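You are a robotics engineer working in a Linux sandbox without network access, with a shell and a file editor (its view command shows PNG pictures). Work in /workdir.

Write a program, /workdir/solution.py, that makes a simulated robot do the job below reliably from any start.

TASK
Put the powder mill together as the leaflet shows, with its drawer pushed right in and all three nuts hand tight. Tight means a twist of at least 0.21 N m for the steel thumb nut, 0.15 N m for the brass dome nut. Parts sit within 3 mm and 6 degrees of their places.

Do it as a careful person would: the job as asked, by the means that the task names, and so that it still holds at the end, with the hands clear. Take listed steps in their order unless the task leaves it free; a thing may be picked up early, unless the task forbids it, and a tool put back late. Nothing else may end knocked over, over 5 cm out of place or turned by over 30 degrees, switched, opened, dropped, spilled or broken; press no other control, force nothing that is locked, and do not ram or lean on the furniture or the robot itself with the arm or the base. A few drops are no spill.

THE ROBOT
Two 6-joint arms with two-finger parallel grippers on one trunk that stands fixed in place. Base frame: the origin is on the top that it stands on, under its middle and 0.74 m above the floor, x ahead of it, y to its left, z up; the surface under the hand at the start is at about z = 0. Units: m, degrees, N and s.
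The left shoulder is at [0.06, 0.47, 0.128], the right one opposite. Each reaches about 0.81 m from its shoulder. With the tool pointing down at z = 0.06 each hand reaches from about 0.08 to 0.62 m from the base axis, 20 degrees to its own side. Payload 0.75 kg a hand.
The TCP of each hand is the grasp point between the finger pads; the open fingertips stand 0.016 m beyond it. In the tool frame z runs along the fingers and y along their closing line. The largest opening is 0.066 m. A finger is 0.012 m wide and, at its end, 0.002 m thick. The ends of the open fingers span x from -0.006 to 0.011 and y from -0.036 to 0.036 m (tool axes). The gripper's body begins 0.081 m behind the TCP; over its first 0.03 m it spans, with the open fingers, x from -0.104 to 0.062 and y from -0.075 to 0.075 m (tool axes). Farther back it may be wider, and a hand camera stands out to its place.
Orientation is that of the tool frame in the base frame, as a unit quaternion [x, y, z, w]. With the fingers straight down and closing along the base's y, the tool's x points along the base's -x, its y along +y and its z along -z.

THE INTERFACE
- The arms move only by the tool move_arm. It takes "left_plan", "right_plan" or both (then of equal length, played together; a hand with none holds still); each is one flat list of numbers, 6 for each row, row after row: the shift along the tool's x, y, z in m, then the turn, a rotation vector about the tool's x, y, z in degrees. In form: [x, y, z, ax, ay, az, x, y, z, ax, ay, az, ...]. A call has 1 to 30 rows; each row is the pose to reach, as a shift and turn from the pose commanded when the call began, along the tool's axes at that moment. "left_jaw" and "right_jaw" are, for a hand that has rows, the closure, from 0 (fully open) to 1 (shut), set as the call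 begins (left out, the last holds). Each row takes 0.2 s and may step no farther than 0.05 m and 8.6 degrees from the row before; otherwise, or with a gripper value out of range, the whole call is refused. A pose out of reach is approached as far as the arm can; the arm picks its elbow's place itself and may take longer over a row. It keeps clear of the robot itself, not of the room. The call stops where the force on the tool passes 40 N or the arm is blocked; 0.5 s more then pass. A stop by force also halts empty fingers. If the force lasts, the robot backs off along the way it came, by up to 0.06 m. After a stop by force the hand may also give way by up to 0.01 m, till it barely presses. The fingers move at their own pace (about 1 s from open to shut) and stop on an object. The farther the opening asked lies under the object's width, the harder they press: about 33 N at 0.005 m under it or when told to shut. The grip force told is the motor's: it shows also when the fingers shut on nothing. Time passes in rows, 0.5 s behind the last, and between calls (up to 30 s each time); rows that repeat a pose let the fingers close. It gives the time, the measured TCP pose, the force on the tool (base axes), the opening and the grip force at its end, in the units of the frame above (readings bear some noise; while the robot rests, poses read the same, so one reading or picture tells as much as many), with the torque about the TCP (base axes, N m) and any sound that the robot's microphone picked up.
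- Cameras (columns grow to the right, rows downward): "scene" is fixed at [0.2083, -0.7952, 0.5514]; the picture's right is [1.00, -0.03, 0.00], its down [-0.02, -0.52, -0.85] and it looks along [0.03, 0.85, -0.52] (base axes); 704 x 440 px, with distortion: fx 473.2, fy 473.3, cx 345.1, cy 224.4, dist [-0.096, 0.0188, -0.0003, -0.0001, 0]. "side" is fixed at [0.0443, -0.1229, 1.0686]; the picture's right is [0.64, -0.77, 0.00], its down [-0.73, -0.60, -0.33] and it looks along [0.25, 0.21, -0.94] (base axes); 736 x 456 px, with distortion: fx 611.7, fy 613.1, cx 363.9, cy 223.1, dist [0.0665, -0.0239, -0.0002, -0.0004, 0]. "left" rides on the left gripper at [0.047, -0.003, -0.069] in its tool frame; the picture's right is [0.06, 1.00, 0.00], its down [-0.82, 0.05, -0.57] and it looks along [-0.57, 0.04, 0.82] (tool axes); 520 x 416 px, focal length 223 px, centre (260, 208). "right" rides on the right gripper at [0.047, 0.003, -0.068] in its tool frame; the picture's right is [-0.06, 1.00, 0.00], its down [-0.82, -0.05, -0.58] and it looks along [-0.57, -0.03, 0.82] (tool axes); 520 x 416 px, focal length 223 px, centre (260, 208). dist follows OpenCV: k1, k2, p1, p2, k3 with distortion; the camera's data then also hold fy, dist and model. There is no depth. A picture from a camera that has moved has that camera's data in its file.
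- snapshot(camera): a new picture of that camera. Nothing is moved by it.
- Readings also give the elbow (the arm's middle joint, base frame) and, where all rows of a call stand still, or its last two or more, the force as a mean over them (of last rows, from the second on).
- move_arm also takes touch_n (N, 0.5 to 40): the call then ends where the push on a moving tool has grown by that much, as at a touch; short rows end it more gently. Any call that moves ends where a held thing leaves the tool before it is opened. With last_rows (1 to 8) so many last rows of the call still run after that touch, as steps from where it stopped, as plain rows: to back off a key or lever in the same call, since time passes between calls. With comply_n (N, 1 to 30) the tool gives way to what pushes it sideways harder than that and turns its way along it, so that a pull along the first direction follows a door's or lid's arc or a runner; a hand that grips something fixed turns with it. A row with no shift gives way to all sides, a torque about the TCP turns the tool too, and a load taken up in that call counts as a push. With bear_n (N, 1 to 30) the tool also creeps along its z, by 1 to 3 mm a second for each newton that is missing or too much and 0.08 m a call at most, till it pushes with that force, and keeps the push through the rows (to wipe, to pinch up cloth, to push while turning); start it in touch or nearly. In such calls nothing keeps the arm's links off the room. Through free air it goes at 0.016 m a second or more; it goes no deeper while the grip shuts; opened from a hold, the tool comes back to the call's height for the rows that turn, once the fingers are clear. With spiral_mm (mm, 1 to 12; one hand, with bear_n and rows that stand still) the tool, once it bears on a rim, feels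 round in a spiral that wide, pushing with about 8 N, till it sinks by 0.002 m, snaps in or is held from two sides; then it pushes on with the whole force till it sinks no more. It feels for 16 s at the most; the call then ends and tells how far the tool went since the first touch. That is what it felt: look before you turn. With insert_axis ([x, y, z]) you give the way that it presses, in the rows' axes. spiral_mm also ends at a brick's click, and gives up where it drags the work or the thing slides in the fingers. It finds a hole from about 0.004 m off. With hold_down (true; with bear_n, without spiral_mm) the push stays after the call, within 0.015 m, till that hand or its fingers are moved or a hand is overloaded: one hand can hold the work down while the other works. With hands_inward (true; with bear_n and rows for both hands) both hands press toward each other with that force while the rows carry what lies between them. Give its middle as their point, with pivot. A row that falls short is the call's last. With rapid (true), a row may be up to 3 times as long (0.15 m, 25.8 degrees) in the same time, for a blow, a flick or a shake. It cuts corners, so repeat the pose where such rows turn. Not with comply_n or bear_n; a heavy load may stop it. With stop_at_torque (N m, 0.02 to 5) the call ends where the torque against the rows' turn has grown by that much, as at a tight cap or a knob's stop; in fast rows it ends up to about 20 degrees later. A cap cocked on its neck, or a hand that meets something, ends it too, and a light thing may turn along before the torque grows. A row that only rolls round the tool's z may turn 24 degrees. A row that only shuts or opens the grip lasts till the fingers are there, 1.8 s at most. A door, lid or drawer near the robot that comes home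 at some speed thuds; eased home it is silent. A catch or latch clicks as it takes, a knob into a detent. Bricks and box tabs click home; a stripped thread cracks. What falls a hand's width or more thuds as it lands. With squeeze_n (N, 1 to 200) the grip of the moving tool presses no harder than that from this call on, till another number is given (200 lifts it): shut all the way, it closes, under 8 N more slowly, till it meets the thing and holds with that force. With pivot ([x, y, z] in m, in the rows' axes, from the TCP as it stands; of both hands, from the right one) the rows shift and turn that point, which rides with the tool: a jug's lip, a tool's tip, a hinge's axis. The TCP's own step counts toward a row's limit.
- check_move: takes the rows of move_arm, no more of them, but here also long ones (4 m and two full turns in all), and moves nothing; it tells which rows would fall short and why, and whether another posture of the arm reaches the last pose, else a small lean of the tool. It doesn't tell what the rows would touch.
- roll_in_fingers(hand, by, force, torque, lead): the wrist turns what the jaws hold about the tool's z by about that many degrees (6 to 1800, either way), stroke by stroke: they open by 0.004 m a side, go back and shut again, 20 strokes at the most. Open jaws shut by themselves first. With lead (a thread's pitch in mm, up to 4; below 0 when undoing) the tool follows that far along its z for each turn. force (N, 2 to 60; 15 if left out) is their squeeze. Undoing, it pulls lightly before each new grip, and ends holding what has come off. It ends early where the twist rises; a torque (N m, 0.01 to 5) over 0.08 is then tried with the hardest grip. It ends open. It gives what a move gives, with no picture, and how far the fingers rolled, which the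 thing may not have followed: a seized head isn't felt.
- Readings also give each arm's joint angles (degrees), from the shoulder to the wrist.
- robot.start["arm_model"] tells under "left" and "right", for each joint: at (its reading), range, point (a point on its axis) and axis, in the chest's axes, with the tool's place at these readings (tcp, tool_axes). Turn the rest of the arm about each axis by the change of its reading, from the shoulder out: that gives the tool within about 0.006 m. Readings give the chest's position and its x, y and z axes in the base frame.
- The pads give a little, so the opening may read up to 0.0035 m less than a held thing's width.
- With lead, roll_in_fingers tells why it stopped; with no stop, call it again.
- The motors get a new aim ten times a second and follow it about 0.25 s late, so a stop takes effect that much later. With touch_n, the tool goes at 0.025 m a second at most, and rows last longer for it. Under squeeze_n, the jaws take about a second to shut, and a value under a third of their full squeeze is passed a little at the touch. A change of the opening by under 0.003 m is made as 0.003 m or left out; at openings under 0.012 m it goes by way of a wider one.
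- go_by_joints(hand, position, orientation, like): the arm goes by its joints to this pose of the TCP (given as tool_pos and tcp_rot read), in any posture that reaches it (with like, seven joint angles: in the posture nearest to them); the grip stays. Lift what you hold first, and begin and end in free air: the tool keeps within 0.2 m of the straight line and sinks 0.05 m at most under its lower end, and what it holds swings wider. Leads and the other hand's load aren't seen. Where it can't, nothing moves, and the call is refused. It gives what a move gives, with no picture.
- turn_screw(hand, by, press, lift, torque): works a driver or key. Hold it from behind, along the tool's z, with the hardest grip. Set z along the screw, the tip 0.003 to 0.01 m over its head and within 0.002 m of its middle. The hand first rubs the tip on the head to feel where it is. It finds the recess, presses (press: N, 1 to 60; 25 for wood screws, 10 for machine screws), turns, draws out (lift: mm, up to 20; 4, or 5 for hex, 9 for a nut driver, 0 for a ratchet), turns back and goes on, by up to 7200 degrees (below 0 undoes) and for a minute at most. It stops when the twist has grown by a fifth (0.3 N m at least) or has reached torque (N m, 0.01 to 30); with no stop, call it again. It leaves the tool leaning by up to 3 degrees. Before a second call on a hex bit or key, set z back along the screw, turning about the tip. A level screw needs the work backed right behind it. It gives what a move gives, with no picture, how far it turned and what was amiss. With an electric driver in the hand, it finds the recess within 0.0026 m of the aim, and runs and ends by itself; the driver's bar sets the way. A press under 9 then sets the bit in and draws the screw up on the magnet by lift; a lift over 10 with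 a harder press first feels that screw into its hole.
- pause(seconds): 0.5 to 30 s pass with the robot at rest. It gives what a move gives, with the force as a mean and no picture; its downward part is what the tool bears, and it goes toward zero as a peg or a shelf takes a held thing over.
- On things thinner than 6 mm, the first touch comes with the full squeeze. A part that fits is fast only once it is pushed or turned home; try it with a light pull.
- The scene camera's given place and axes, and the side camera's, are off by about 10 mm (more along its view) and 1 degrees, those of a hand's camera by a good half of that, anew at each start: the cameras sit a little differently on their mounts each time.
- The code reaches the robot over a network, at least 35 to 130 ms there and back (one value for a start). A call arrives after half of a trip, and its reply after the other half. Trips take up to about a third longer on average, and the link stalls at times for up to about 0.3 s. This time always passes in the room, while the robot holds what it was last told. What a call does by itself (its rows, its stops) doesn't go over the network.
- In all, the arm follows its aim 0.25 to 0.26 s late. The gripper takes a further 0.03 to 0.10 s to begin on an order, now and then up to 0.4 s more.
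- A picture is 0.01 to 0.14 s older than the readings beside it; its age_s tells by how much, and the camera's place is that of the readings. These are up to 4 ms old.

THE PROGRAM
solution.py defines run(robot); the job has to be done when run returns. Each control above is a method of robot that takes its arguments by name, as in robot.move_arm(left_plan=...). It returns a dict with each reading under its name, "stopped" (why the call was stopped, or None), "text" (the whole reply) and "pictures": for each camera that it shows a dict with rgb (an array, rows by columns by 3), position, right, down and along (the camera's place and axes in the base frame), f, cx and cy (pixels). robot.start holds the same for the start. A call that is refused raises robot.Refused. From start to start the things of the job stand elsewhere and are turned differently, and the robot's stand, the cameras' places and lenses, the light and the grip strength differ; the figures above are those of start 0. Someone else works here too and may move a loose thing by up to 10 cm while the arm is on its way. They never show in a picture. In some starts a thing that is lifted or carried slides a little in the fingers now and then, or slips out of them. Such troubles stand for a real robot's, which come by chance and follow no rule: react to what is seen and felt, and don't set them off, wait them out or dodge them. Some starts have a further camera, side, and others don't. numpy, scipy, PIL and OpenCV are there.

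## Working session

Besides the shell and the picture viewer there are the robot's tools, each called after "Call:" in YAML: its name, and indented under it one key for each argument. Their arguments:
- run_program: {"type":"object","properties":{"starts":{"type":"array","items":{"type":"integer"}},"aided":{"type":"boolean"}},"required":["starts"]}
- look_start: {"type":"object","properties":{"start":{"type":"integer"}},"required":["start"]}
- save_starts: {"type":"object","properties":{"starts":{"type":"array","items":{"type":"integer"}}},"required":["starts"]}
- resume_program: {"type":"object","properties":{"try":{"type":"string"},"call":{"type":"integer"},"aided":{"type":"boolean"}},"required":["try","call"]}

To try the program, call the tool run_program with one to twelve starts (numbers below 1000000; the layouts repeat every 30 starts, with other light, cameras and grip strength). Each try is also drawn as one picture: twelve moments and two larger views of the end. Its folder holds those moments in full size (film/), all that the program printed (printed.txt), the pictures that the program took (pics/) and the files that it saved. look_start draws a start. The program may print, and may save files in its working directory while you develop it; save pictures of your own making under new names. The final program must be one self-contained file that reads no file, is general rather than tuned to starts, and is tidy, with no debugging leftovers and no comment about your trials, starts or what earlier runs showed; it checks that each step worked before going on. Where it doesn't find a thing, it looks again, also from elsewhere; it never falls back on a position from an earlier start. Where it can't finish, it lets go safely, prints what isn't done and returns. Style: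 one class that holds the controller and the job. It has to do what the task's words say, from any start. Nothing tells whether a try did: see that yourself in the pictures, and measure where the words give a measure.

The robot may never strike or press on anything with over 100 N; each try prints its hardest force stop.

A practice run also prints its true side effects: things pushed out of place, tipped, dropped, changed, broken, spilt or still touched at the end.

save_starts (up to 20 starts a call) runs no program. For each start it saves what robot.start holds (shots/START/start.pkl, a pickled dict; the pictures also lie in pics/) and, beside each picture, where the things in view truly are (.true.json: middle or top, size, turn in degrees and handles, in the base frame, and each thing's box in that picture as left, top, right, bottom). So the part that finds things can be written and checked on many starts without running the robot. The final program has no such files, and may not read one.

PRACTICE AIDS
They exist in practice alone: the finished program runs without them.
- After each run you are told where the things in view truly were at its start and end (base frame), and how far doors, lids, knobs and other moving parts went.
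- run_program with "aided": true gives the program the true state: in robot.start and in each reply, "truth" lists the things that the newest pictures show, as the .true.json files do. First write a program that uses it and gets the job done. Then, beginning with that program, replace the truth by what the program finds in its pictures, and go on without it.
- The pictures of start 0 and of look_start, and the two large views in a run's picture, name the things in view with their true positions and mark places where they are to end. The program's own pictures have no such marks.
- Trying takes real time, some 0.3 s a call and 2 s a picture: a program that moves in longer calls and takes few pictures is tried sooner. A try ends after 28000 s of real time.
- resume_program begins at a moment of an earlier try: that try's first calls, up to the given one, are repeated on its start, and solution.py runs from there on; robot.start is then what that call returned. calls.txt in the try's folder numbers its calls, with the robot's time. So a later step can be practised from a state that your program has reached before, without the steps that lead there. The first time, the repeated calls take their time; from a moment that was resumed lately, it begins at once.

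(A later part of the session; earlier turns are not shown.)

```bash
cd /workdir; cat src/80_job.py
```

```text
    # ------------------------------------------------------------------ the steps

    def seat(self, name):
        """Where a part belongs in the mill."""
        side = {'thumb nut 1': 1, 'thumb nut 2': -1}.get(name, 0)
        return (self.pose(self.things['mill']) @ shift(0, side * POST * MM, HANDLING[kind_of(name)].level)
                @ turn('z', 90 if name == 'bridge bar' else 0))

    def confirm(self, arm, part, seat):
        """Checks by a picture that a part lies on its seat; from then on it belongs to the mill."""
        mill, yaws = self.things['mill'], 2 * (len(HANDLING[part.kind].turns) < 3)
        turned = turn('z', self.offset(part, seat())[5])
        for _ in range(3):
            self.attach(part, mill, seat() @ turned)
            seen = self.see(arm, part, spread(0.8, 0.8, 1, 1, 1, yaws), 0.3)
            off = self.offset(part, seat())
            if seen and np.linalg.norm(off[:3]) < 3 * MM and tilt(self.pose(part)) < 6:
                return self.attach(part, mill, seat() @ turn('z', off[5]))
            self.rise(arm, 0.015)
            self.roll(arm, -15 * np.sign(self.wound(arm)))
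        self.attach(part, mill if seen else None, self.pose(part))
        raise Mishap(f'the {part.name} is not on its seat')

    def twists(self, grip, seat):
        """The turns of the crank over its seat, to find the spindle's flats, that the arm can make."""
        reliefs = grown(self.relief())
        return [aside for aside in TWISTS
                if self.easiest(grip, [seat @ aside], 0.02, reliefs, ajar)[0] < np.inf]

    def put_in(self, name):
        """Takes a part and lowers it on to its seat, or on to the start of its thread."""
        def seat(angle):
            return self.seat(name) @ shift(z=way.thread) @ turn('z', angle)

        part, way, keyed = self.things[name], HANDLING[kind_of(name)], name == 'crank'
        flats = heading(inverse(self.seat(name)) @ self.pose(self.things['spindle']))
        angles = flats + np.array(HEX_TURNS) if keyed else way.turns
        grip = self.fetch(part, [seat(angle) for angle in angles])
        place = functools.partial(seat, angles[grip.seat])
        self.bring(grip.arm, place, way.entries - way.thread)
        self.lower(grip.arm, place, way.near, NUDGES[:8] + self.twists(grip, place()) if keyed else NUDGES)
        self.release(grip.arm)
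        self.confirm(grip.arm.watcher or grip.arm, part, place)

    def clear_doorway(self):
        """Moves aside the parts that stand where the drawer has to pass."""
        for part in self.loose_parts():
            points = apply(inverse(self.pose(self.things['mill'])) @ self.pose(part), part.shape.skin)
            inside = (points > DOORWAY.min(0)) & (points < DOORWAY.max(0))
            if part.kind != 'drawer' and inside[:, :2].all(1).any() and not self.set_aside(part):
                raise Mishap(f'the {part.name} is in the way of the drawer')

    def start_drawer(self):
        """Slides the drawer, nose down on the mill's foot, a little way into its opening.

        Where it catches, the next try aims against its sideways drift.
        """
        def seat(x, sunk=0, dip=5):
            dipped = DRAWER_NOSE @ turn('y', dip) @ inverse(DRAWER_NOSE)
            return self.seat('drawer') @ shift(x, aside, -sunk) @ dipped

        drawer, inward, aside = self.things['drawer'], self.seat('drawer')[:3, 0], 0
        self.clear_doorway()
        arm = self.fetch(drawer, [seat(DRAWER_STARTED, dip=0)]).arm
        self.bring(arm, lambda: seat(DRAWER_OUT), [0])
        for sunk in (1.5 * MM, 3 * MM, 0, 4.5 * MM):
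            self.press(arm, seat(DRAWER_OUT), push=sunk)
            if self.press(arm, seat(DRAWER_ENTERED, sunk), inward, 0) < 5 * MM:
                self.slide(arm, self.carry(arm, seat(DRAWER_ENTERED, dip=1)), 3 * MM, free=False)
                self.press(arm, seat(DRAWER_STARTED, dip=1), inward, 0)
            self.check_load(arm)
            reached = self.offset(drawer, self.seat('drawer'))
            if reached[0] > DRAWER_ENTERED:
                self.release(arm)
                level = twist(reached * [1, 1, 0, 0, 0, 1])
                return self.attach(drawer, self.things['mill'], self.seat('drawer') @ level)
            aside = np.clip(aside - reached[1], -2 * MM, 2 * MM)
            self.back_out(arm)
            self.line_up(arm, lambda: seat(DRAWER_OUT, -4 * MM))
        raise Mishap('the drawer catches at the opening')

    def shut_drawer(self):
        """Takes the drawer by its knob and guides it right in. After a mishap it stays in the mill."""
        def home():
            return self.seat('drawer') @ shift(x=DRAWER_HOME)

        drawer = self.things['drawer']
        grip = min(self.rate_grips(drawer, [home() @ shift(x=-6 * MM)], 0.04, [KNOB]),
                   key=lambda grip: grip.cost + grip.take + grip.put)
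        if grip.take + grip.put == np.inf:
            raise Mishap("the drawer's knob is out of reach")
        try:
            self.take(drawer, grip)
            self.check_load(grip.arm)
            for push in (7 * MM, 13 * MM):
                if self.press(grip.arm, home(), home()[:3, 0], push) < 5 * MM:
                    break
            self.release(grip.arm)
            self.confirm(grip.arm, drawer, home)
        finally:
            grip.arm.load = None
            self.attach(drawer, self.things['mill'], self.pose(drawer))

    # ------------------------------------------------------------------ the nuts

    def over_nut(self, arm, name, height, wound=-STROKE):
        """The tool's pose for turning a nut that stands this far over its seat."""
        centre = apply(self.seat(name), np.array([0, 0, height + NUTS[kind_of(name)].pads]))
        joints = self.joints_for(arm, self.within_reach(arm, shift(*centre) @ DOWN @ shift(z=-PAD[2, 3])))
        return self.tool(arm, np.r_[joints[:5], -arm.side * wound]) @ shift(x=-1.5 * MM)

    def wound(self, arm):
        """How far the hand is turned clockwise from the middle of its range."""
        return -arm.side * arm.joints[5]

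    def grip_nut(self, arm, name, height, wound=-STROKE):
        """Winds the open hand back over a nut, shuts the fingers on it and bears down lightly."""
        hold = HANDLING[kind_of(name)].pinches[0]
        aside = (self.over_nut(arm, name, height, self.wound(arm)) - self.pose(arm))[:3, 3]
        if np.linalg.norm([*aside[:2], max(0, aside[2])]) > 3 * MM:
            self.settle(arm, shift(*aside[:2], max(0, aside[2])) @ self.pose(arm), 1.5 * MM)
        if self.roll(arm, wound - self.wound(arm), stop_at_torque=0.3)['stopped']:
            raise Mishap(f'the fingers catch beside the {name}')
        self.look(arm)
        self.settle(arm, self.over_nut(arm, name, height, wound), point=PAD[:3, 3], stride=0.006)
        self.set_jaws(arm, 0)
        if abs(arm.width + 1.5 * MM - hold.width) > 3.5 * MM:
            raise Mishap(f'the fingers missed the {name}')
        self.sink_back(arm, name, height)
        self.creep(arm, shift(z=-1 * MM) @ self.pose(arm), PAD[:3, 3], free=False)

    def sink_back(self, arm, name, height):
        """Lowers a hand that has risen with a nut in its grip, which may have left its thread."""
        for _ in range(2):
            way = apply(self.over_nut(arm, name, height, self.wound(arm)) - self.pose(arm), PAD[:3, 3])
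            if way[2] < -3 * MM:
                self.creep(arm, shift(*way) @ self.pose(arm), PAD[:3, 3], free=False)

    def twist_felt(self, arm, reply):
        """The torque against a clockwise turn of the hand."""
        return -np.dot(reply[arm.name + '_moment'], self.pose(arm)[:3, 2])

    def draw_up(self, arm, nut, idle):
        """Turns a snug nut on in small steps, to the twist aimed at or until the fingers slip.

        idle is the twist that reads when the nut turns freely. Returns the two highest twists.
        """
        twists, width, place = [0, 0], arm.width, self.pose(arm)[:3, 3]
        while self.wound(arm) < STROKE and np.mean(twists[-2:]) < nut.aim and len(twists) < 14:
            twists.append(self.twist_felt(arm, self.roll(arm, nut.step, step=3, rest=3)) - idle)
            if abs(arm.width - width) > 1 * MM or np.linalg.norm(self.pose(arm)[:3, 3] - place) > 2.5 * MM:
                break
        return sorted(twists)[-2:]

    def reach_nut(self, name, height):
        """Brings the nearer hand, ajar, above a nut. Returns its arm."""
        arm = min(self.arms, key=lambda arm: np.linalg.norm(self.seat(name)[:3, 3] - shoulder(arm.side)))
        above = self.within_reach(arm, shift(z=0.025) @ self.over_nut(arm, name, height))
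        self.travel(arm, above, ajar(HANDLING[kind_of(name)].pinches[0]))
        return arm

    def crank_direction(self, arm):
        """Finds which way the crank points, in the mill's frame."""
        def agreement(angle):
            pose = inverse(picture.camera) @ self.seat('crank') @ turn('z', angle)
            points, normals = visible_edges(picture, crank.shape, pose, others)
            if not len(points):
                return 0
            along = sample(picture.coarse, project(picture, apply(pose, points))[None])[0]
            return np.sum(along * doubled(normals)) / (len(points) + 40)

        crank = self.things['crank']
        for _ in range(3):
            picture = self.look(arm)
            others = self.scene(picture, crank)
            angle = max(range(0, 360, 3), key=agreement)
            self.attach(crank, self.things['mill'], self.seat('crank') @ turn('z', angle))
            if self.find(crank, picture, 0.45, spread(0.5, 0.5, 0.7, 1, 1.5, 2)):
                return heading(inverse(self.seat('crank')) @ self.pose(crank))
            self.roll(arm, -70 if self.wound(arm) > 0 else 70)
        raise Mishap('the crank is not seen')

    def block_crank(self, arm):
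        """Holds the shut fingers in the crank's way, so that the spindle can't turn along."""
        crank, angles = heading(self.pose(self.things['crank'])), arm.side * np.array([95, 115, 75])
        angle = next(angle for angle in angles if abs(wrapped(angle - crank)) > 19.9)
        stop = shift(*self.pose(self.things['mill'])[:2, 3]) @ turn('z', angle) @ CRANK_STOP
        self.travel(arm, stop @ shift(z=-0.1), 0, alone=False)
        self.look(arm)
        self.settle(arm, stop, 2 * MM)

    def tighten(self, name):
        """Screws a nut down stroke by stroke, until it has borne the twist in four readings."""
        part, nut, hold = self.things[name], NUTS[kind_of(name)], HANDLING[kind_of(name)].pinches[0]
        if part.parent is None:
            self.put_in(name)
        height, idle, borne = self.offset(part, self.seat(name))[2], [], []
        arm, self.sought = self.reach_nut(name, height), name
        if self.mishaps:
            self.confirm(arm, part, lambda: self.seat(name) @ shift(z=height))
        if name == 'dome nut':
            self.crank_direction(arm)
            self.block_crank(self.other(arm))
        while sum(felt > nut.asked + TWIST_MARGIN / (1 + self.mishaps) for felt in borne) < 4:
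            if len(idle) > 14 or len(borne) > 30:
                raise Mishap(f'the {name} does not get tight')
            self.grip_nut(arm, name, height)
            start = self.wound(arm)
            reply = self.roll(arm, STROKE - start, step=16, stop_at_torque=0.1)
            height = max(0, height - nut.pitch * (self.wound(arm) - start) / 360)
            self.attach(part, self.things['mill'], self.seat(name) @ shift(z=height))
            if reply['stopped']:
                borne += self.draw_up(arm, nut, np.median(idle or [0.05]))
            else:
                idle, borne = [*idle, self.twist_felt(arm, reply)], []
                self.sink_back(arm, name, height)
            self.set_jaws(arm, ajar(hold))
        if name == 'dome nut':
            self.slide(self.other(arm), self.pose(self.other(arm)) @ shift(z=-0.1))
        self.rise(arm, 0.03)
        self.confirm(arm, part, lambda: self.seat(name))

    def point_crank(self):
        """Turns the crank, by the tight dome nut, to the direction that the leaflet shows."""
        arm = self.reach_nut('dome nut', 0)
        for _ in range(4):
            way = (self.crank_direction(arm) - CRANK_POINTS + 40) % 360 - 40
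            if abs(way) < 2.5:
                return
            self.grip_nut(arm, 'dome nut', 0, -way / 2)
            self.roll(arm, way, step=11)
            self.set_jaws(arm, ajar(HANDLING['dome nut'].pinches[0]))
            self.rise(arm, 0.025)
        raise Mishap('the crank does not point the right way')

    # ------------------------------------------------------------------ the whole job

    def prepare(self):
        """Finds where each camera sits on its gripper."""
        self.ease_off(self.arms)
        for arm in self.arms:
            self.calibrate_mount(arm)

    def free_hands(self):
        """Puts down what the hands hold and draws them back."""
        self.ease_off(self.arms)
        for arm in self.arms:
            if arm.load:
                self.lift(arm)
                self.set_down(arm, self.spot_for_load(arm))
            elif self.pose(arm)[2, 3] < 0.26:
                self.set_jaws(arm, min(OPENING, arm.width + 9 * MM))
                self.slide(arm, self.within_reach(arm, self.pose(arm) @ shift(z=-0.04)))

    def spot_for_load(self, arm):
        """The free spot on which a hand most easily puts down what it holds."""
        part, reliefs = arm.load, grown(self.relief())
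        grip = Record(arm=arm, hold=arm.hold, grasp=inverse(self.held(arm)))
        if part.kind == 'spindle':
            spots = [self.spindle_stand() @ turn('z', angle) for angle in HEX_TURNS]
        else:
            spots = [spot @ turn('z', angle) for spot in self.free_spots(part, np.zeros(3))
                     for angle in HANDLING[part.kind].turns[::3]]
        effort, which = self.easiest(grip, shift(z=5 * MM) @ spots, 0.04, reliefs, ajar)
        if effort == np.inf:
            raise Mishap(f'there is no room to put down the {part.name}')
        return spots[which]

    def steps(self):
        def put(name):
            return f'put in the {name}', lambda: self.put_in(name)

        def tighten(name):
            return f'tighten the {name}', lambda: self.tighten(name)

        return [('find the cameras', self.prepare), ('look over the bench', self.survey),
                ('start the drawer', self.start_drawer), ('push the drawer in', self.shut_drawer),
                put('ring burr'), put('spindle'), put('hopper'), put('bridge bar'),
                put('thumb nut 1'), put('thumb nut 2'), tighten('thumb nut 1'), tighten('thumb nut 2'),
                put('collar'), put('crank'), put('dome nut'), tighten('dome nut'),
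                ('turn the crank to its place', self.point_crank),
                ('clear the hands', lambda: [self.park(arm) for arm in self.arms])]

    def attempt(self, title, step):
        """Does a step; after a mishap, frees the hands, looks round and tries again."""
        self.mishaps = 0
        while self.mishaps < 9:
            try:
                if self.mishaps:
                    self.free_hands()
                    self.search()
                step()
                return True
            except (Mishap, ValueError, self.robot.Refused) as mishap:
                print(f'{title}: {mishap}')
                self.mishaps += 1
        return False

    def run(self):
        steps = self.steps()
        while steps and self.attempt(*steps[0]):
            del steps[0]
        if steps:
            self.attempt('let go', self.free_hands)
            print('Not done: ' + '; '.join(title for title, _ in steps))
        else:
            print('The mill is put together.')


def run(robot):
    MillAssembly(robot).run()
```

```bash
cd /workdir; cat src/10_head.py src/30_vision.py src/36_parts.py
```

```text
"""Puts the powder mill together with two arms and their hand cameras.

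One Kalman filter holds the errors of both arms, the mounts of their cameras and the pose of
every thing. It is fed by fitting the edges of known shapes to the pictures; the mill, which is
screwed to the bench, serves as the calibration target. Grasps and paths are chosen against a
height map of the bench. Lengths are in metres and angles in degrees; shapes are drawn in mm.
"""
import functools
import itertools
from types import SimpleNamespace as Record

import cv2
import numpy as np
from scipy.linalg import block_diag
from scipy.ndimage import gaussian_filter1d
from scipy.optimize import linear_sum_assignment
from scipy.sparse.csgraph import dijkstra
from scipy.spatial.transform import Rotation

MM = 0.001
UP = np.array([0, 0, 1])


class Mishap(Exception):
    """A step has gone wrong, and may be tried again."""


# ---------------------------------------------------------------------------- poses

def shift(x=0.0, y=0.0, z=0.0):
    pose = np.eye(4)
    pose[:3, 3] = x, y, z
    return pose


def turn(axis, degrees):
    """A rotation about the axis 'x', 'y' or 'z'."""
    i, j = {'x': (1, 2), 'y': (2, 0), 'z': (0, 1)}[axis]
    pose = np.eye(4)
    pose[i, i] = pose[j, j] = np.cos(np.radians(degrees))
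    pose[j, i] = np.sin(np.radians(degrees))
    pose[i, j] = -pose[j, i]
    return pose


def twist(vector):
    """The pose for a shift and a rotation vector."""
    pose = shift(*vector[:3])
    pose[:3, :3] = cv2.Rodrigues(np.radians(vector[3:]))[0]
    return pose


def untwist(pose):
    return np.r_[pose[:3, 3], Rotation.from_matrix(pose[:3, :3]).as_rotvec(degrees=True)]


def inverse(pose):
    return np.linalg.inv(pose)


def apply(pose, points):
    return points @ pose[:3, :3].T + pose[:3, 3]


def heading(pose):
    """The direction of a pose's x axis on the bench."""
    return np.degrees(np.arctan2(pose[1, 0], pose[0, 0]))


def wrapped(degrees):
    return (degrees + 180) % 360 - 180


def tilt(pose):
    """The angle between a pose's z axis and the vertical."""
    return np.degrees(np.arccos(np.clip(pose[2, 2], -1, 1)))


def gap(a, b):
    """How far apart two poses are, with a turn counted by the arc at 0.1 m."""
    return np.linalg.norm(a[:3, 3] - b[:3, 3]) + 0.07 * np.linalg.norm(a[:3, :3] - b[:3, :3])


def spread(x, y, z, about_x, about_y, about_z):
    """The covariance of a pose, from deviations in mm and degrees."""
    return np.diag([x * MM, y * MM, z * MM, about_x, about_y, about_z]) ** 2


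def spread_of(pose, covariance):
    """The covariance of a pose that rides on a frame with the given covariance."""
    back = pose[:3, :3].T
    lever = np.radians(np.cross(np.eye(3), pose[:3, 3]).T)
    carry = np.block([[back, back @ lever], [np.zeros((3, 3)), back]])
    return carry @ covariance @ carry.T


# ---------------------------------------------------------------------------- the arms

SIDES = {'left': 1, 'right': -1}
SHOULDER = np.array([0.06, 0.47, 0.128])
UPPER_ARM = np.array([0.0596, 0.0, 0.3])
FOREARM = 0.3
HAND = 0.1997
JOINT_RANGE = np.array([[-171, 171], [-100, 66], [24, 174], [-170, 170], [-100, 122], [-170, 170]])
JOINT_LAG = np.array([[-0.2, -0.15, -0.44, -0.11, -0.26, -0.16], [0.22, 0.42, 0.31, 0.1, 0.21, 0.26]])
LAG_PER_REACH = np.array([[0, -5.16, -1.16, 0, 0, 0], [0, -1.39, -0.46, 0, 0, 0]])
EASY_BEND, STEADY_BEND = 34, 55
FINE_JOINTS = np.array([0.1, 1, 0, 1, 1, 0])
OPENING = 0.066
FINGERTIP = 0.016
PAD = shift(x=3 * MM, z=9 * MM)
DOWN = turn('y', 180)


def shoulder(side):
    return SHOULDER * [1, side, 1]


def arm_links(side, joints):
    """The poses of the elbow, the wrist and the TCP."""
    waist, lift, bend, swivel, pitch, roll = joints
    elbow = (shift(*shoulder(side)) @ turn('z', -side * waist) @ turn('y', lift)
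             @ shift(*UPPER_ARM) @ turn('y', bend))
    wrist = elbow @ shift(z=FOREARM) @ turn('z', -side * swivel) @ turn('y', pitch)
    return elbow, wrist, wrist @ turn('z', -side * roll) @ shift(z=HAND)


def arm_joints(side, tool):
    """The joint angles for a pose of the TCP; the elbow is straight where that is too far."""
    x, y, z = tool[:3, 3] - HAND * tool[:3, 2] - shoulder(side)
    upper, crook = np.linalg.norm(UPPER_ARM), np.arctan2(UPPER_ARM[0], UPPER_ARM[2])
    cosine = np.clip((x * x + y * y + z * z - upper ** 2 - FOREARM ** 2) / (2 * upper * FOREARM), -1, 1)
    fold = np.arccos(cosine)
    inner = np.arctan2(FOREARM * np.sin(fold), upper + FOREARM * cosine)
    waist, lift, bend = np.degrees(
        [np.arctan2(y, x), np.arctan2(np.hypot(x, y), z) - inner - crook, fold + crook])
    rest = (turn('z', waist) @ turn('y', lift + bend)).T @ tool
    swivel, roll = np.degrees([np.arctan2(rest[1, 2], rest[0, 2]),
                               np.arctan2(rest[2, 1], -rest[2, 0])])
    return np.array([-side * waist, lift, bend, -side * swivel, tilt(rest), -side * roll])


def in_range(joints, beyond=0):
    return bool(np.all((joints > JOINT_RANGE[:, 0] - beyond) & (joints < JOINT_RANGE[:, 1] + beyond)))


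def joint_lag(side, joints):
    """How far the aims lead the joints, as these turn back and forth against friction and weight."""
    wrist = arm_links(side, joints)[1]
    return JOINT_LAG + LAG_PER_REACH * np.linalg.norm(wrist[:2, 3] - shoulder(side)[:2])


def body_room(side, joints):
    """Roughly how far the hand is from where the robot stops it, near the trunk or the arm's foot."""
    hand = apply(arm_links(side, joints)[2], np.array([(0, 30, -30), (0, -30, -30), (-11, 0, -120)]) * MM)
    body = np.array([(0, 0, 0.068), (*shoulder(side)[:2], 0.035)])
    radii = np.add.outer([0.03, 0.03, 0.07], [0.045, 0.114])
    return np.min(np.linalg.norm(hand[:, None] - body, axis=2) - radii)


def joints_toward(place_of, joints, goal, shares, slack):
    """Joint angles that take place_of(joints) close to a goal nearby, each turning by its share."""
    here = place_of(joints)
    slopes = np.transpose([place_of(joints + step) - here for step in np.diag(shares)])
    return joints + shares * (slopes.T @ inverse(slopes @ slopes.T + np.eye(3) * slack ** 2) @ (goal - here))


def subdivide(side, path, stride, swing):
    """A joint path with no step of the TCP longer than stride or wider than swing."""
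    result = [path[0]]
    for start, end in zip(path, path[1:]):
        for count in itertools.count(1):
            piece = np.linspace(start, end, count + 1)
            tools = [arm_links(side, joints)[2] for joints in piece]
            steps = np.array([untwist(inverse(a) @ b) for a, b in zip(tools, tools[1:])])
            if np.all(np.linalg.norm(steps.reshape(-1, 2, 3), axis=2) < [stride, swing]):
                break
        result.extend(piece[1:])
    return result


# ---------------------------------------------------------------------------- pictures

def camera_pose(shot):
    pose = shift(*shot['position'])
    pose[:3, :3] = Rotation.from_matrix(np.c_[shot['right'], shot['down'], shot['along']]).as_matrix()
    return pose


def direction_field(image):
    """The direction of the edges at each pixel, as the cosine and sine of twice its angle."""
    smooth = cv2.GaussianBlur(image, (0, 0), 0.7)
    dx, dy = cv2.Sobel(smooth, -1, 1, 0) / 8, cv2.Sobel(smooth, -1, 0, 1) / 8
    field = np.dstack([(dx * dx - dy * dy).sum(2), (2 * dx * dy).sum(2)])
    return field / ((dx * dx + dy * dy).sum(2, keepdims=True) + 40)


def doubled(normals):
    """Unit vectors in the form that a direction field has."""
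    return np.c_[normals[:, 0] ** 2 - normals[:, 1] ** 2, 2 * normals[:, 0] * normals[:, 1]]


def develop(shot):
    """A picture with its light and its field of edge directions, sharp and blurred."""
    light = cv2.GaussianBlur(shot['rgb'].astype(np.float32) ** 2, (0, 0), 0.6)
    field = direction_field(np.sqrt(light))
    return Record(light=light, field=field, coarse=cv2.GaussianBlur(field, (0, 0), 1.8), focal=shot['f'],
                  centre=np.array([shot['cx'], shot['cy']]) - 0.5, free=np.ones(light.shape[:2], np.uint8))


def project(picture, points):
    """Pixels of points in the camera's frame."""
    return points[..., :2] / np.maximum(points[..., 2:], 0.002) * picture.focal + picture.centre


def sample(image, pixels, mode=cv2.INTER_LINEAR):
    """The image at a table of pixels; zero outside it."""
    return cv2.remap(image, pixels.astype(np.float32), None, mode)


def blank(mask, picture, points):
    """Clears in a mask the convex hull of points that are given in the camera's frame."""
    pixels = project(picture, points[points[:, 2] > 0]).clip(-3e4, 3e4).round().astype(np.int32)
    if len(pixels):
        cv2.fillConvexPoly(mask, cv2.convexHull(pixels), 0)


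def visible_edges(picture, body, pose, others=()):
    """Points on a shape's edges that the camera sees, and their normals in the picture.

    The poses of the shape and of the others that may hide it are in the camera's frame.
    """
    eye = inverse(pose)[:3, 3]
    edges = [(body.points, body.strides)]
    edges += [edge for s in body.solids if s.kind == 'lathe' for edge in contour(s, eye)]
    points, strides = (np.vstack(part) for part in zip(*edges))
    seen = apply(pose, points)
    pixels = project(picture, seen)
    step = project(picture, apply(pose, points + strides)) - pixels
    length = np.linalg.norm(step, axis=1)
    height, width = picture.free.shape
    good = (seen[:, 2] > 0.02) & np.all((pixels > 4) & (pixels < [width - 5, height - 5]), 1)
    good &= length * seen[:, 2] > 0.25 * EDGE_STEP * picture.focal
    good &= np.diff(np.cumsum(length * good) // 2.5, prepend=-1) > 0
    index = np.flatnonzero(good)
    column, row = pixels[index].round().astype(int).T
    index = index[picture.free[row, column] > 0]
    for other, place in [(body, pose), *others]:
        back = inverse(place)
        index = index[~hidden(other, apply(back, seen[index]), back[:3, 3])]
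    return points[index], step[index][:, ::-1] * [-1, 1] / length[index, None]


def edge_slopes(picture, pose, points):
    """How the points' pixels move with each of the six coordinates of a twist of the pose."""
    steps = np.diag([MM] * 3 + [0.5] * 3) * 0.01
    pixels = project(picture, apply(pose, points))
    return np.stack([(project(picture, apply(pose @ twist(step), points)) - pixels) / step.sum()
                     for step in steps], -1)


def edge_agreement(picture, field, pose, twists, points, normals):
    """For each twist of the pose: how well the picture's edges run along the shape's, -1 to 1."""
    turns = Rotation.from_rotvec(twists[:, 3:], degrees=True).as_matrix()
    moved = points @ turns.transpose(0, 2, 1) + twists[:, None, :3]
    return (sample(field, project(picture, apply(pose, moved))) * doubled(normals)).sum(2).mean(1)


def search_pose(picture, pose, doubt, points, normals, random):
    """The twist, within the covariance doubt, that best lays the edges on the picture."""
    few = slice(None, None, 1 + len(points) // 160)
    points, normals = points[few], normals[few]
    slopes = edge_slopes(picture, pose, points)
    gain = np.einsum('nij,nik->jk', slopes, slopes) / len(points)
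    values, axes = np.linalg.eigh(doubt)
    root = axes * np.sqrt(np.maximum(values, 0))
    pixels, mixes = np.linalg.eigh(root.T @ gain @ root)
    root, pixels = root @ mixes, np.sqrt(np.maximum(pixels, 1e-9))
    count = int(np.clip(np.prod(1 + 1.5 * pixels) * 8, 200, 6000))
    tries = 1.3 * random.standard_normal((count, 6)) * np.minimum(pixels, 1)
    tries[0] = 0
    for field, scatter in ((picture.coarse, 2.0), (picture.coarse, 1.0), (picture.field, 0.5),
                           (picture.field, 0.0)):
        score = edge_agreement(picture, field, pose, tries @ root.T, points, normals)
        best = tries[np.argsort(0.004 * (tries ** 2).sum(1) - score)[:15]]
        noise = random.standard_normal((20, 15, 6)) * np.minimum(scatter / pixels, pixels).clip(0, 0.6)
        tries = np.vstack([best, (best + noise).reshape(-1, 6)])
    return root @ best[0]


def nearest_edges(picture, pixels, normals, reach):
    """The distance along each normal to the best edge within reach, and how clear that is."""
    along = np.arange(-reach - 1, reach + 1.25, 0.5)
    rays = pixels[:, None] + along[:, None] * normals[:, None]
    across = (normals[:, ::-1] * [1, -1])[:, None]
    light = sum(sample(picture.light, rays + k * across) for k in (-1.2, 0, 1.2)) / 3
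    level = np.sqrt(gaussian_filter1d(light.mean(2), 8, axis=1, mode='nearest'))[:, 1:-1]
    slope = np.linalg.norm(light[:, 2:] - light[:, :-2], axis=2) / (2 * level + 20)
    left, middle, right = slope[:, :-2], slope[:, 1:-1], slope[:, 2:]
    along = along[2:-2]
    merit = ((middle >= left) & (middle > right) & (middle > 3)) * np.sqrt(np.minimum(middle, 40))
    merit = merit * np.exp(-0.5 * (along / (0.6 * reach)) ** 2)
    peak = np.arange(len(pixels)), merit.argmax(1)
    bend = np.minimum(left[peak] - 2 * middle[peak] + right[peak], -1e-6)
    offset = along[peak[1]] + np.clip(0.25 * (left[peak] - right[peak]) / bend, -0.5, 0.5)
    return offset, (merit[peak] > 0) * np.minimum(middle[peak] / 15, 1)


def edge_evidence(picture, pose, points, normals, reach):
    """What the picture says about a twist of the pose, as information matrix and vector."""
    offset, weight = nearest_edges(picture, project(picture, apply(pose, points)), normals, reach)
    rows = np.einsum('ni,nij->nj', normals, edge_slopes(picture, pose, points))
    weight = weight / (1 + (offset / (0.35 * reach)) ** 2) / (1 + len(points) / 100) / 0.6 ** 2
    return rows.T * weight @ rows, rows.T * weight @ offset


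# ---------------------------------------------------------------------------- the parts

ANY_TURN = range(0, 360, 15)
HEX_TURNS = range(0, 360, 60)
LEANS = (0, 10, -10, 20, -20, 30, -30, 40, -40, 50, -50, 60, -60)
FROM_BELOW = (125, -125, 140, -140)


def pinch(point, width, floor, cost=0, flips=(0, 180), leans=LEANS, roll=0):
    """A way to hold a part.

    point lies between the pads, width is the thickness there and floor the least height of the
    fingertips, in mm of the part's frame. cost counts against it in planning; flips and leans
    are the turns of the hand about the vertical and about its closing line that suit it. roll
    turns the whole grip about the part's x axis.
    """
    return Record(point=np.array(point) * MM, width=width * MM, floor=floor * MM, cost=cost,
                  flips=flips, leans=leans, roll=roll)


def handling(turns, level, entries, *pinches, thread=0, near=3):
    """How a part is put in.

    turns leave it looking the same, and level is the height of its seat in the mill. entries
    are the heights over the seat at which it meets something, thread is the way that it is
    screwed down, and near is the widest gap at which it counts as down, all in mm.
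    """
    return Record(turns=turns, level=level * MM, entries=np.array(entries) * MM, pinches=pinches,
                  thread=thread * MM, near=near * MM)


def round_pinches(height, width, floor):
    """A round part is held by its middle, or a little aside where room is tight."""
    return pinch((0, 0, height), width, floor), pinch((2.5, 0, height), width, floor + 1, cost=3)


HANDLING = {
    'drawer': handling((0,), 7.7, (0,), pinch((-20, 0, 24), 55.4, 12),
                       pinch((-34, 0, 24), 55.4, 12, cost=2), pinch((25, 0, 24), 55.4, 12, cost=2)),
    'ring burr': handling(ANY_TURN, 62, (22, 8), *round_pinches(16, 45, 10),
                          pinch((0, 0, 7), 45.6, -99, leans=FROM_BELOW)),
    'spindle': handling(HEX_TURNS, 50, (36, 12), pinch((0, 0, 119), 10, 113),
                        pinch((3, 0, 56), 12, 38, cost=8, leans=LEANS[7:])),
    'hopper': handling(ANY_TURN, 70, (122, 51, 14), pinch((0, 41.4, 46), 4.5, 39),
                       pinch((0, 0, 7), 54, -99, leans=FROM_BELOW)),
    'bridge bar': handling((0, 180), 130, (61, 47, 27), pinch((0, 0, 6), 22, 2),
                           pinch((28, 0, 6), 22, 2, cost=4), pinch((58, 0, 6), 22, 2, cost=7),
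                           pinch((12, 4, 6), 12, -99, leans=LEANS[:7], roll=-90)),
    'thumb nut': handling(ANY_TURN, 142, (15,), *round_pinches(7, 27.6, 2),
                          pinch((0, 0, 3), 27.6, -99, leans=FROM_BELOW), thread=7),
    'collar': handling(ANY_TURN, 142, (49, 35), *round_pinches(10, 24, 3)),
    'crank': handling((0,), 160, (31, 18), pinch((2, 0, 7), 24.5, 2), pinch((35, 0, 6), 21, 2, cost=3),
                      pinch((75.3, 0, 31), 22, 22, cost=5, flips=range(0, 360, 18))),
    'dome nut': handling(ANY_TURN, 178, (13,), *round_pinches(7, 25, 2),
                         pinch((0, 0, 5), 25, -99, leans=FROM_BELOW), thread=7, near=1.8),
}
KNOB = pinch((-59, 0, 18.8), 17.4, 5, leans=(22, -22, 30, -30))
LOOSE_PARTS = ('drawer', 'ring burr', 'hopper', 'bridge bar', 'thumb nut 1', 'thumb nut 2', 'collar',
               'crank', 'dome nut')
TIPS = {'ring burr': (91.5, 180), 'spindle': (93.4,), 'hopper': (65, 180, 30), 'bridge bar': (50, 90),
        'thumb nut': (90,), 'collar': (90,), 'crank': (85, -85), 'dome nut': (90, 135)}
DRAWER_NOSE = shift(x=43.6 * MM)
DRAWER_OUT, DRAWER_ENTERED, DRAWER_STARTED, DRAWER_HOME = np.array([-107, -88, -68, -8]) * MM
CRANK_POINTS = 210
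CRANK_STOP = shift(x=0.072, z=0.186) @ turn('y', -98)
LOOKOUT = shift(x=0.16, z=0.2) @ turn('y', -95)
NUDGES = [np.eye(4)] * 2 + [turn('z', angle) @ shift(x=radius * MM) @ turn('z', -angle)
                            for radius in (1.3, 2.6) for angle in (0, 180, 60, 240, 120, 300)]
TWISTS = [turn('z', way * angle) for angle in range(7, 56, 8) for way in (1, -1)]
STROKE = 160
FIRM_PUSH = 22

# pads is the height of the grip on a nut and step the turn between two readings of the twist.
# These readings are rough, so the twist that is aimed at lies well over the one that is asked.
NUTS = {'thumb nut': Record(pads=11.5 * MM, pitch=1.17 * MM, step=5, aim=0.32, asked=0.21),
        'dome nut': Record(pads=6 * MM, pitch=1.1 * MM, step=7, aim=0.24, asked=0.15)}
TWIST_MARGIN = 0.025


def kind_of(name):
    return name.rstrip(' 12')


def tipped_rests(kind):
    """The poses in which a part can lie or lean after a fall. The first is on the way to upright."""
    for angle in TIPS.get(kind, ()):
        skin = apply(turn('x', angle), SHAPES[kind].skin)
        yield shift(*-skin.mean(0)[:2], -skin[:, 2].min()) @ turn('x', angle)


def grasp_pose(hold, flip, lean):
    """The pose of the TCP in a part's frame, with the tool leaning about its closing line."""
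    grasp = shift(*hold.point) @ turn('x', hold.roll) @ turn('z', flip) @ turn('y', lean) @ DOWN
    grasp = grasp @ inverse(PAD)
    lowest = apply(grasp, finger_hull(0, 1, (0, 20)))[:, 2].min()
    return shift(z=max(0, hold.floor - lowest)) @ grasp


def gape(hold):
    """The opening with which the fingers come down round a part."""
    return min(OPENING, hold.width + 15 * MM)


def ajar(hold):
    """The opening with which the fingers let go."""
    return min(OPENING, hold.width + 9 * MM)
```

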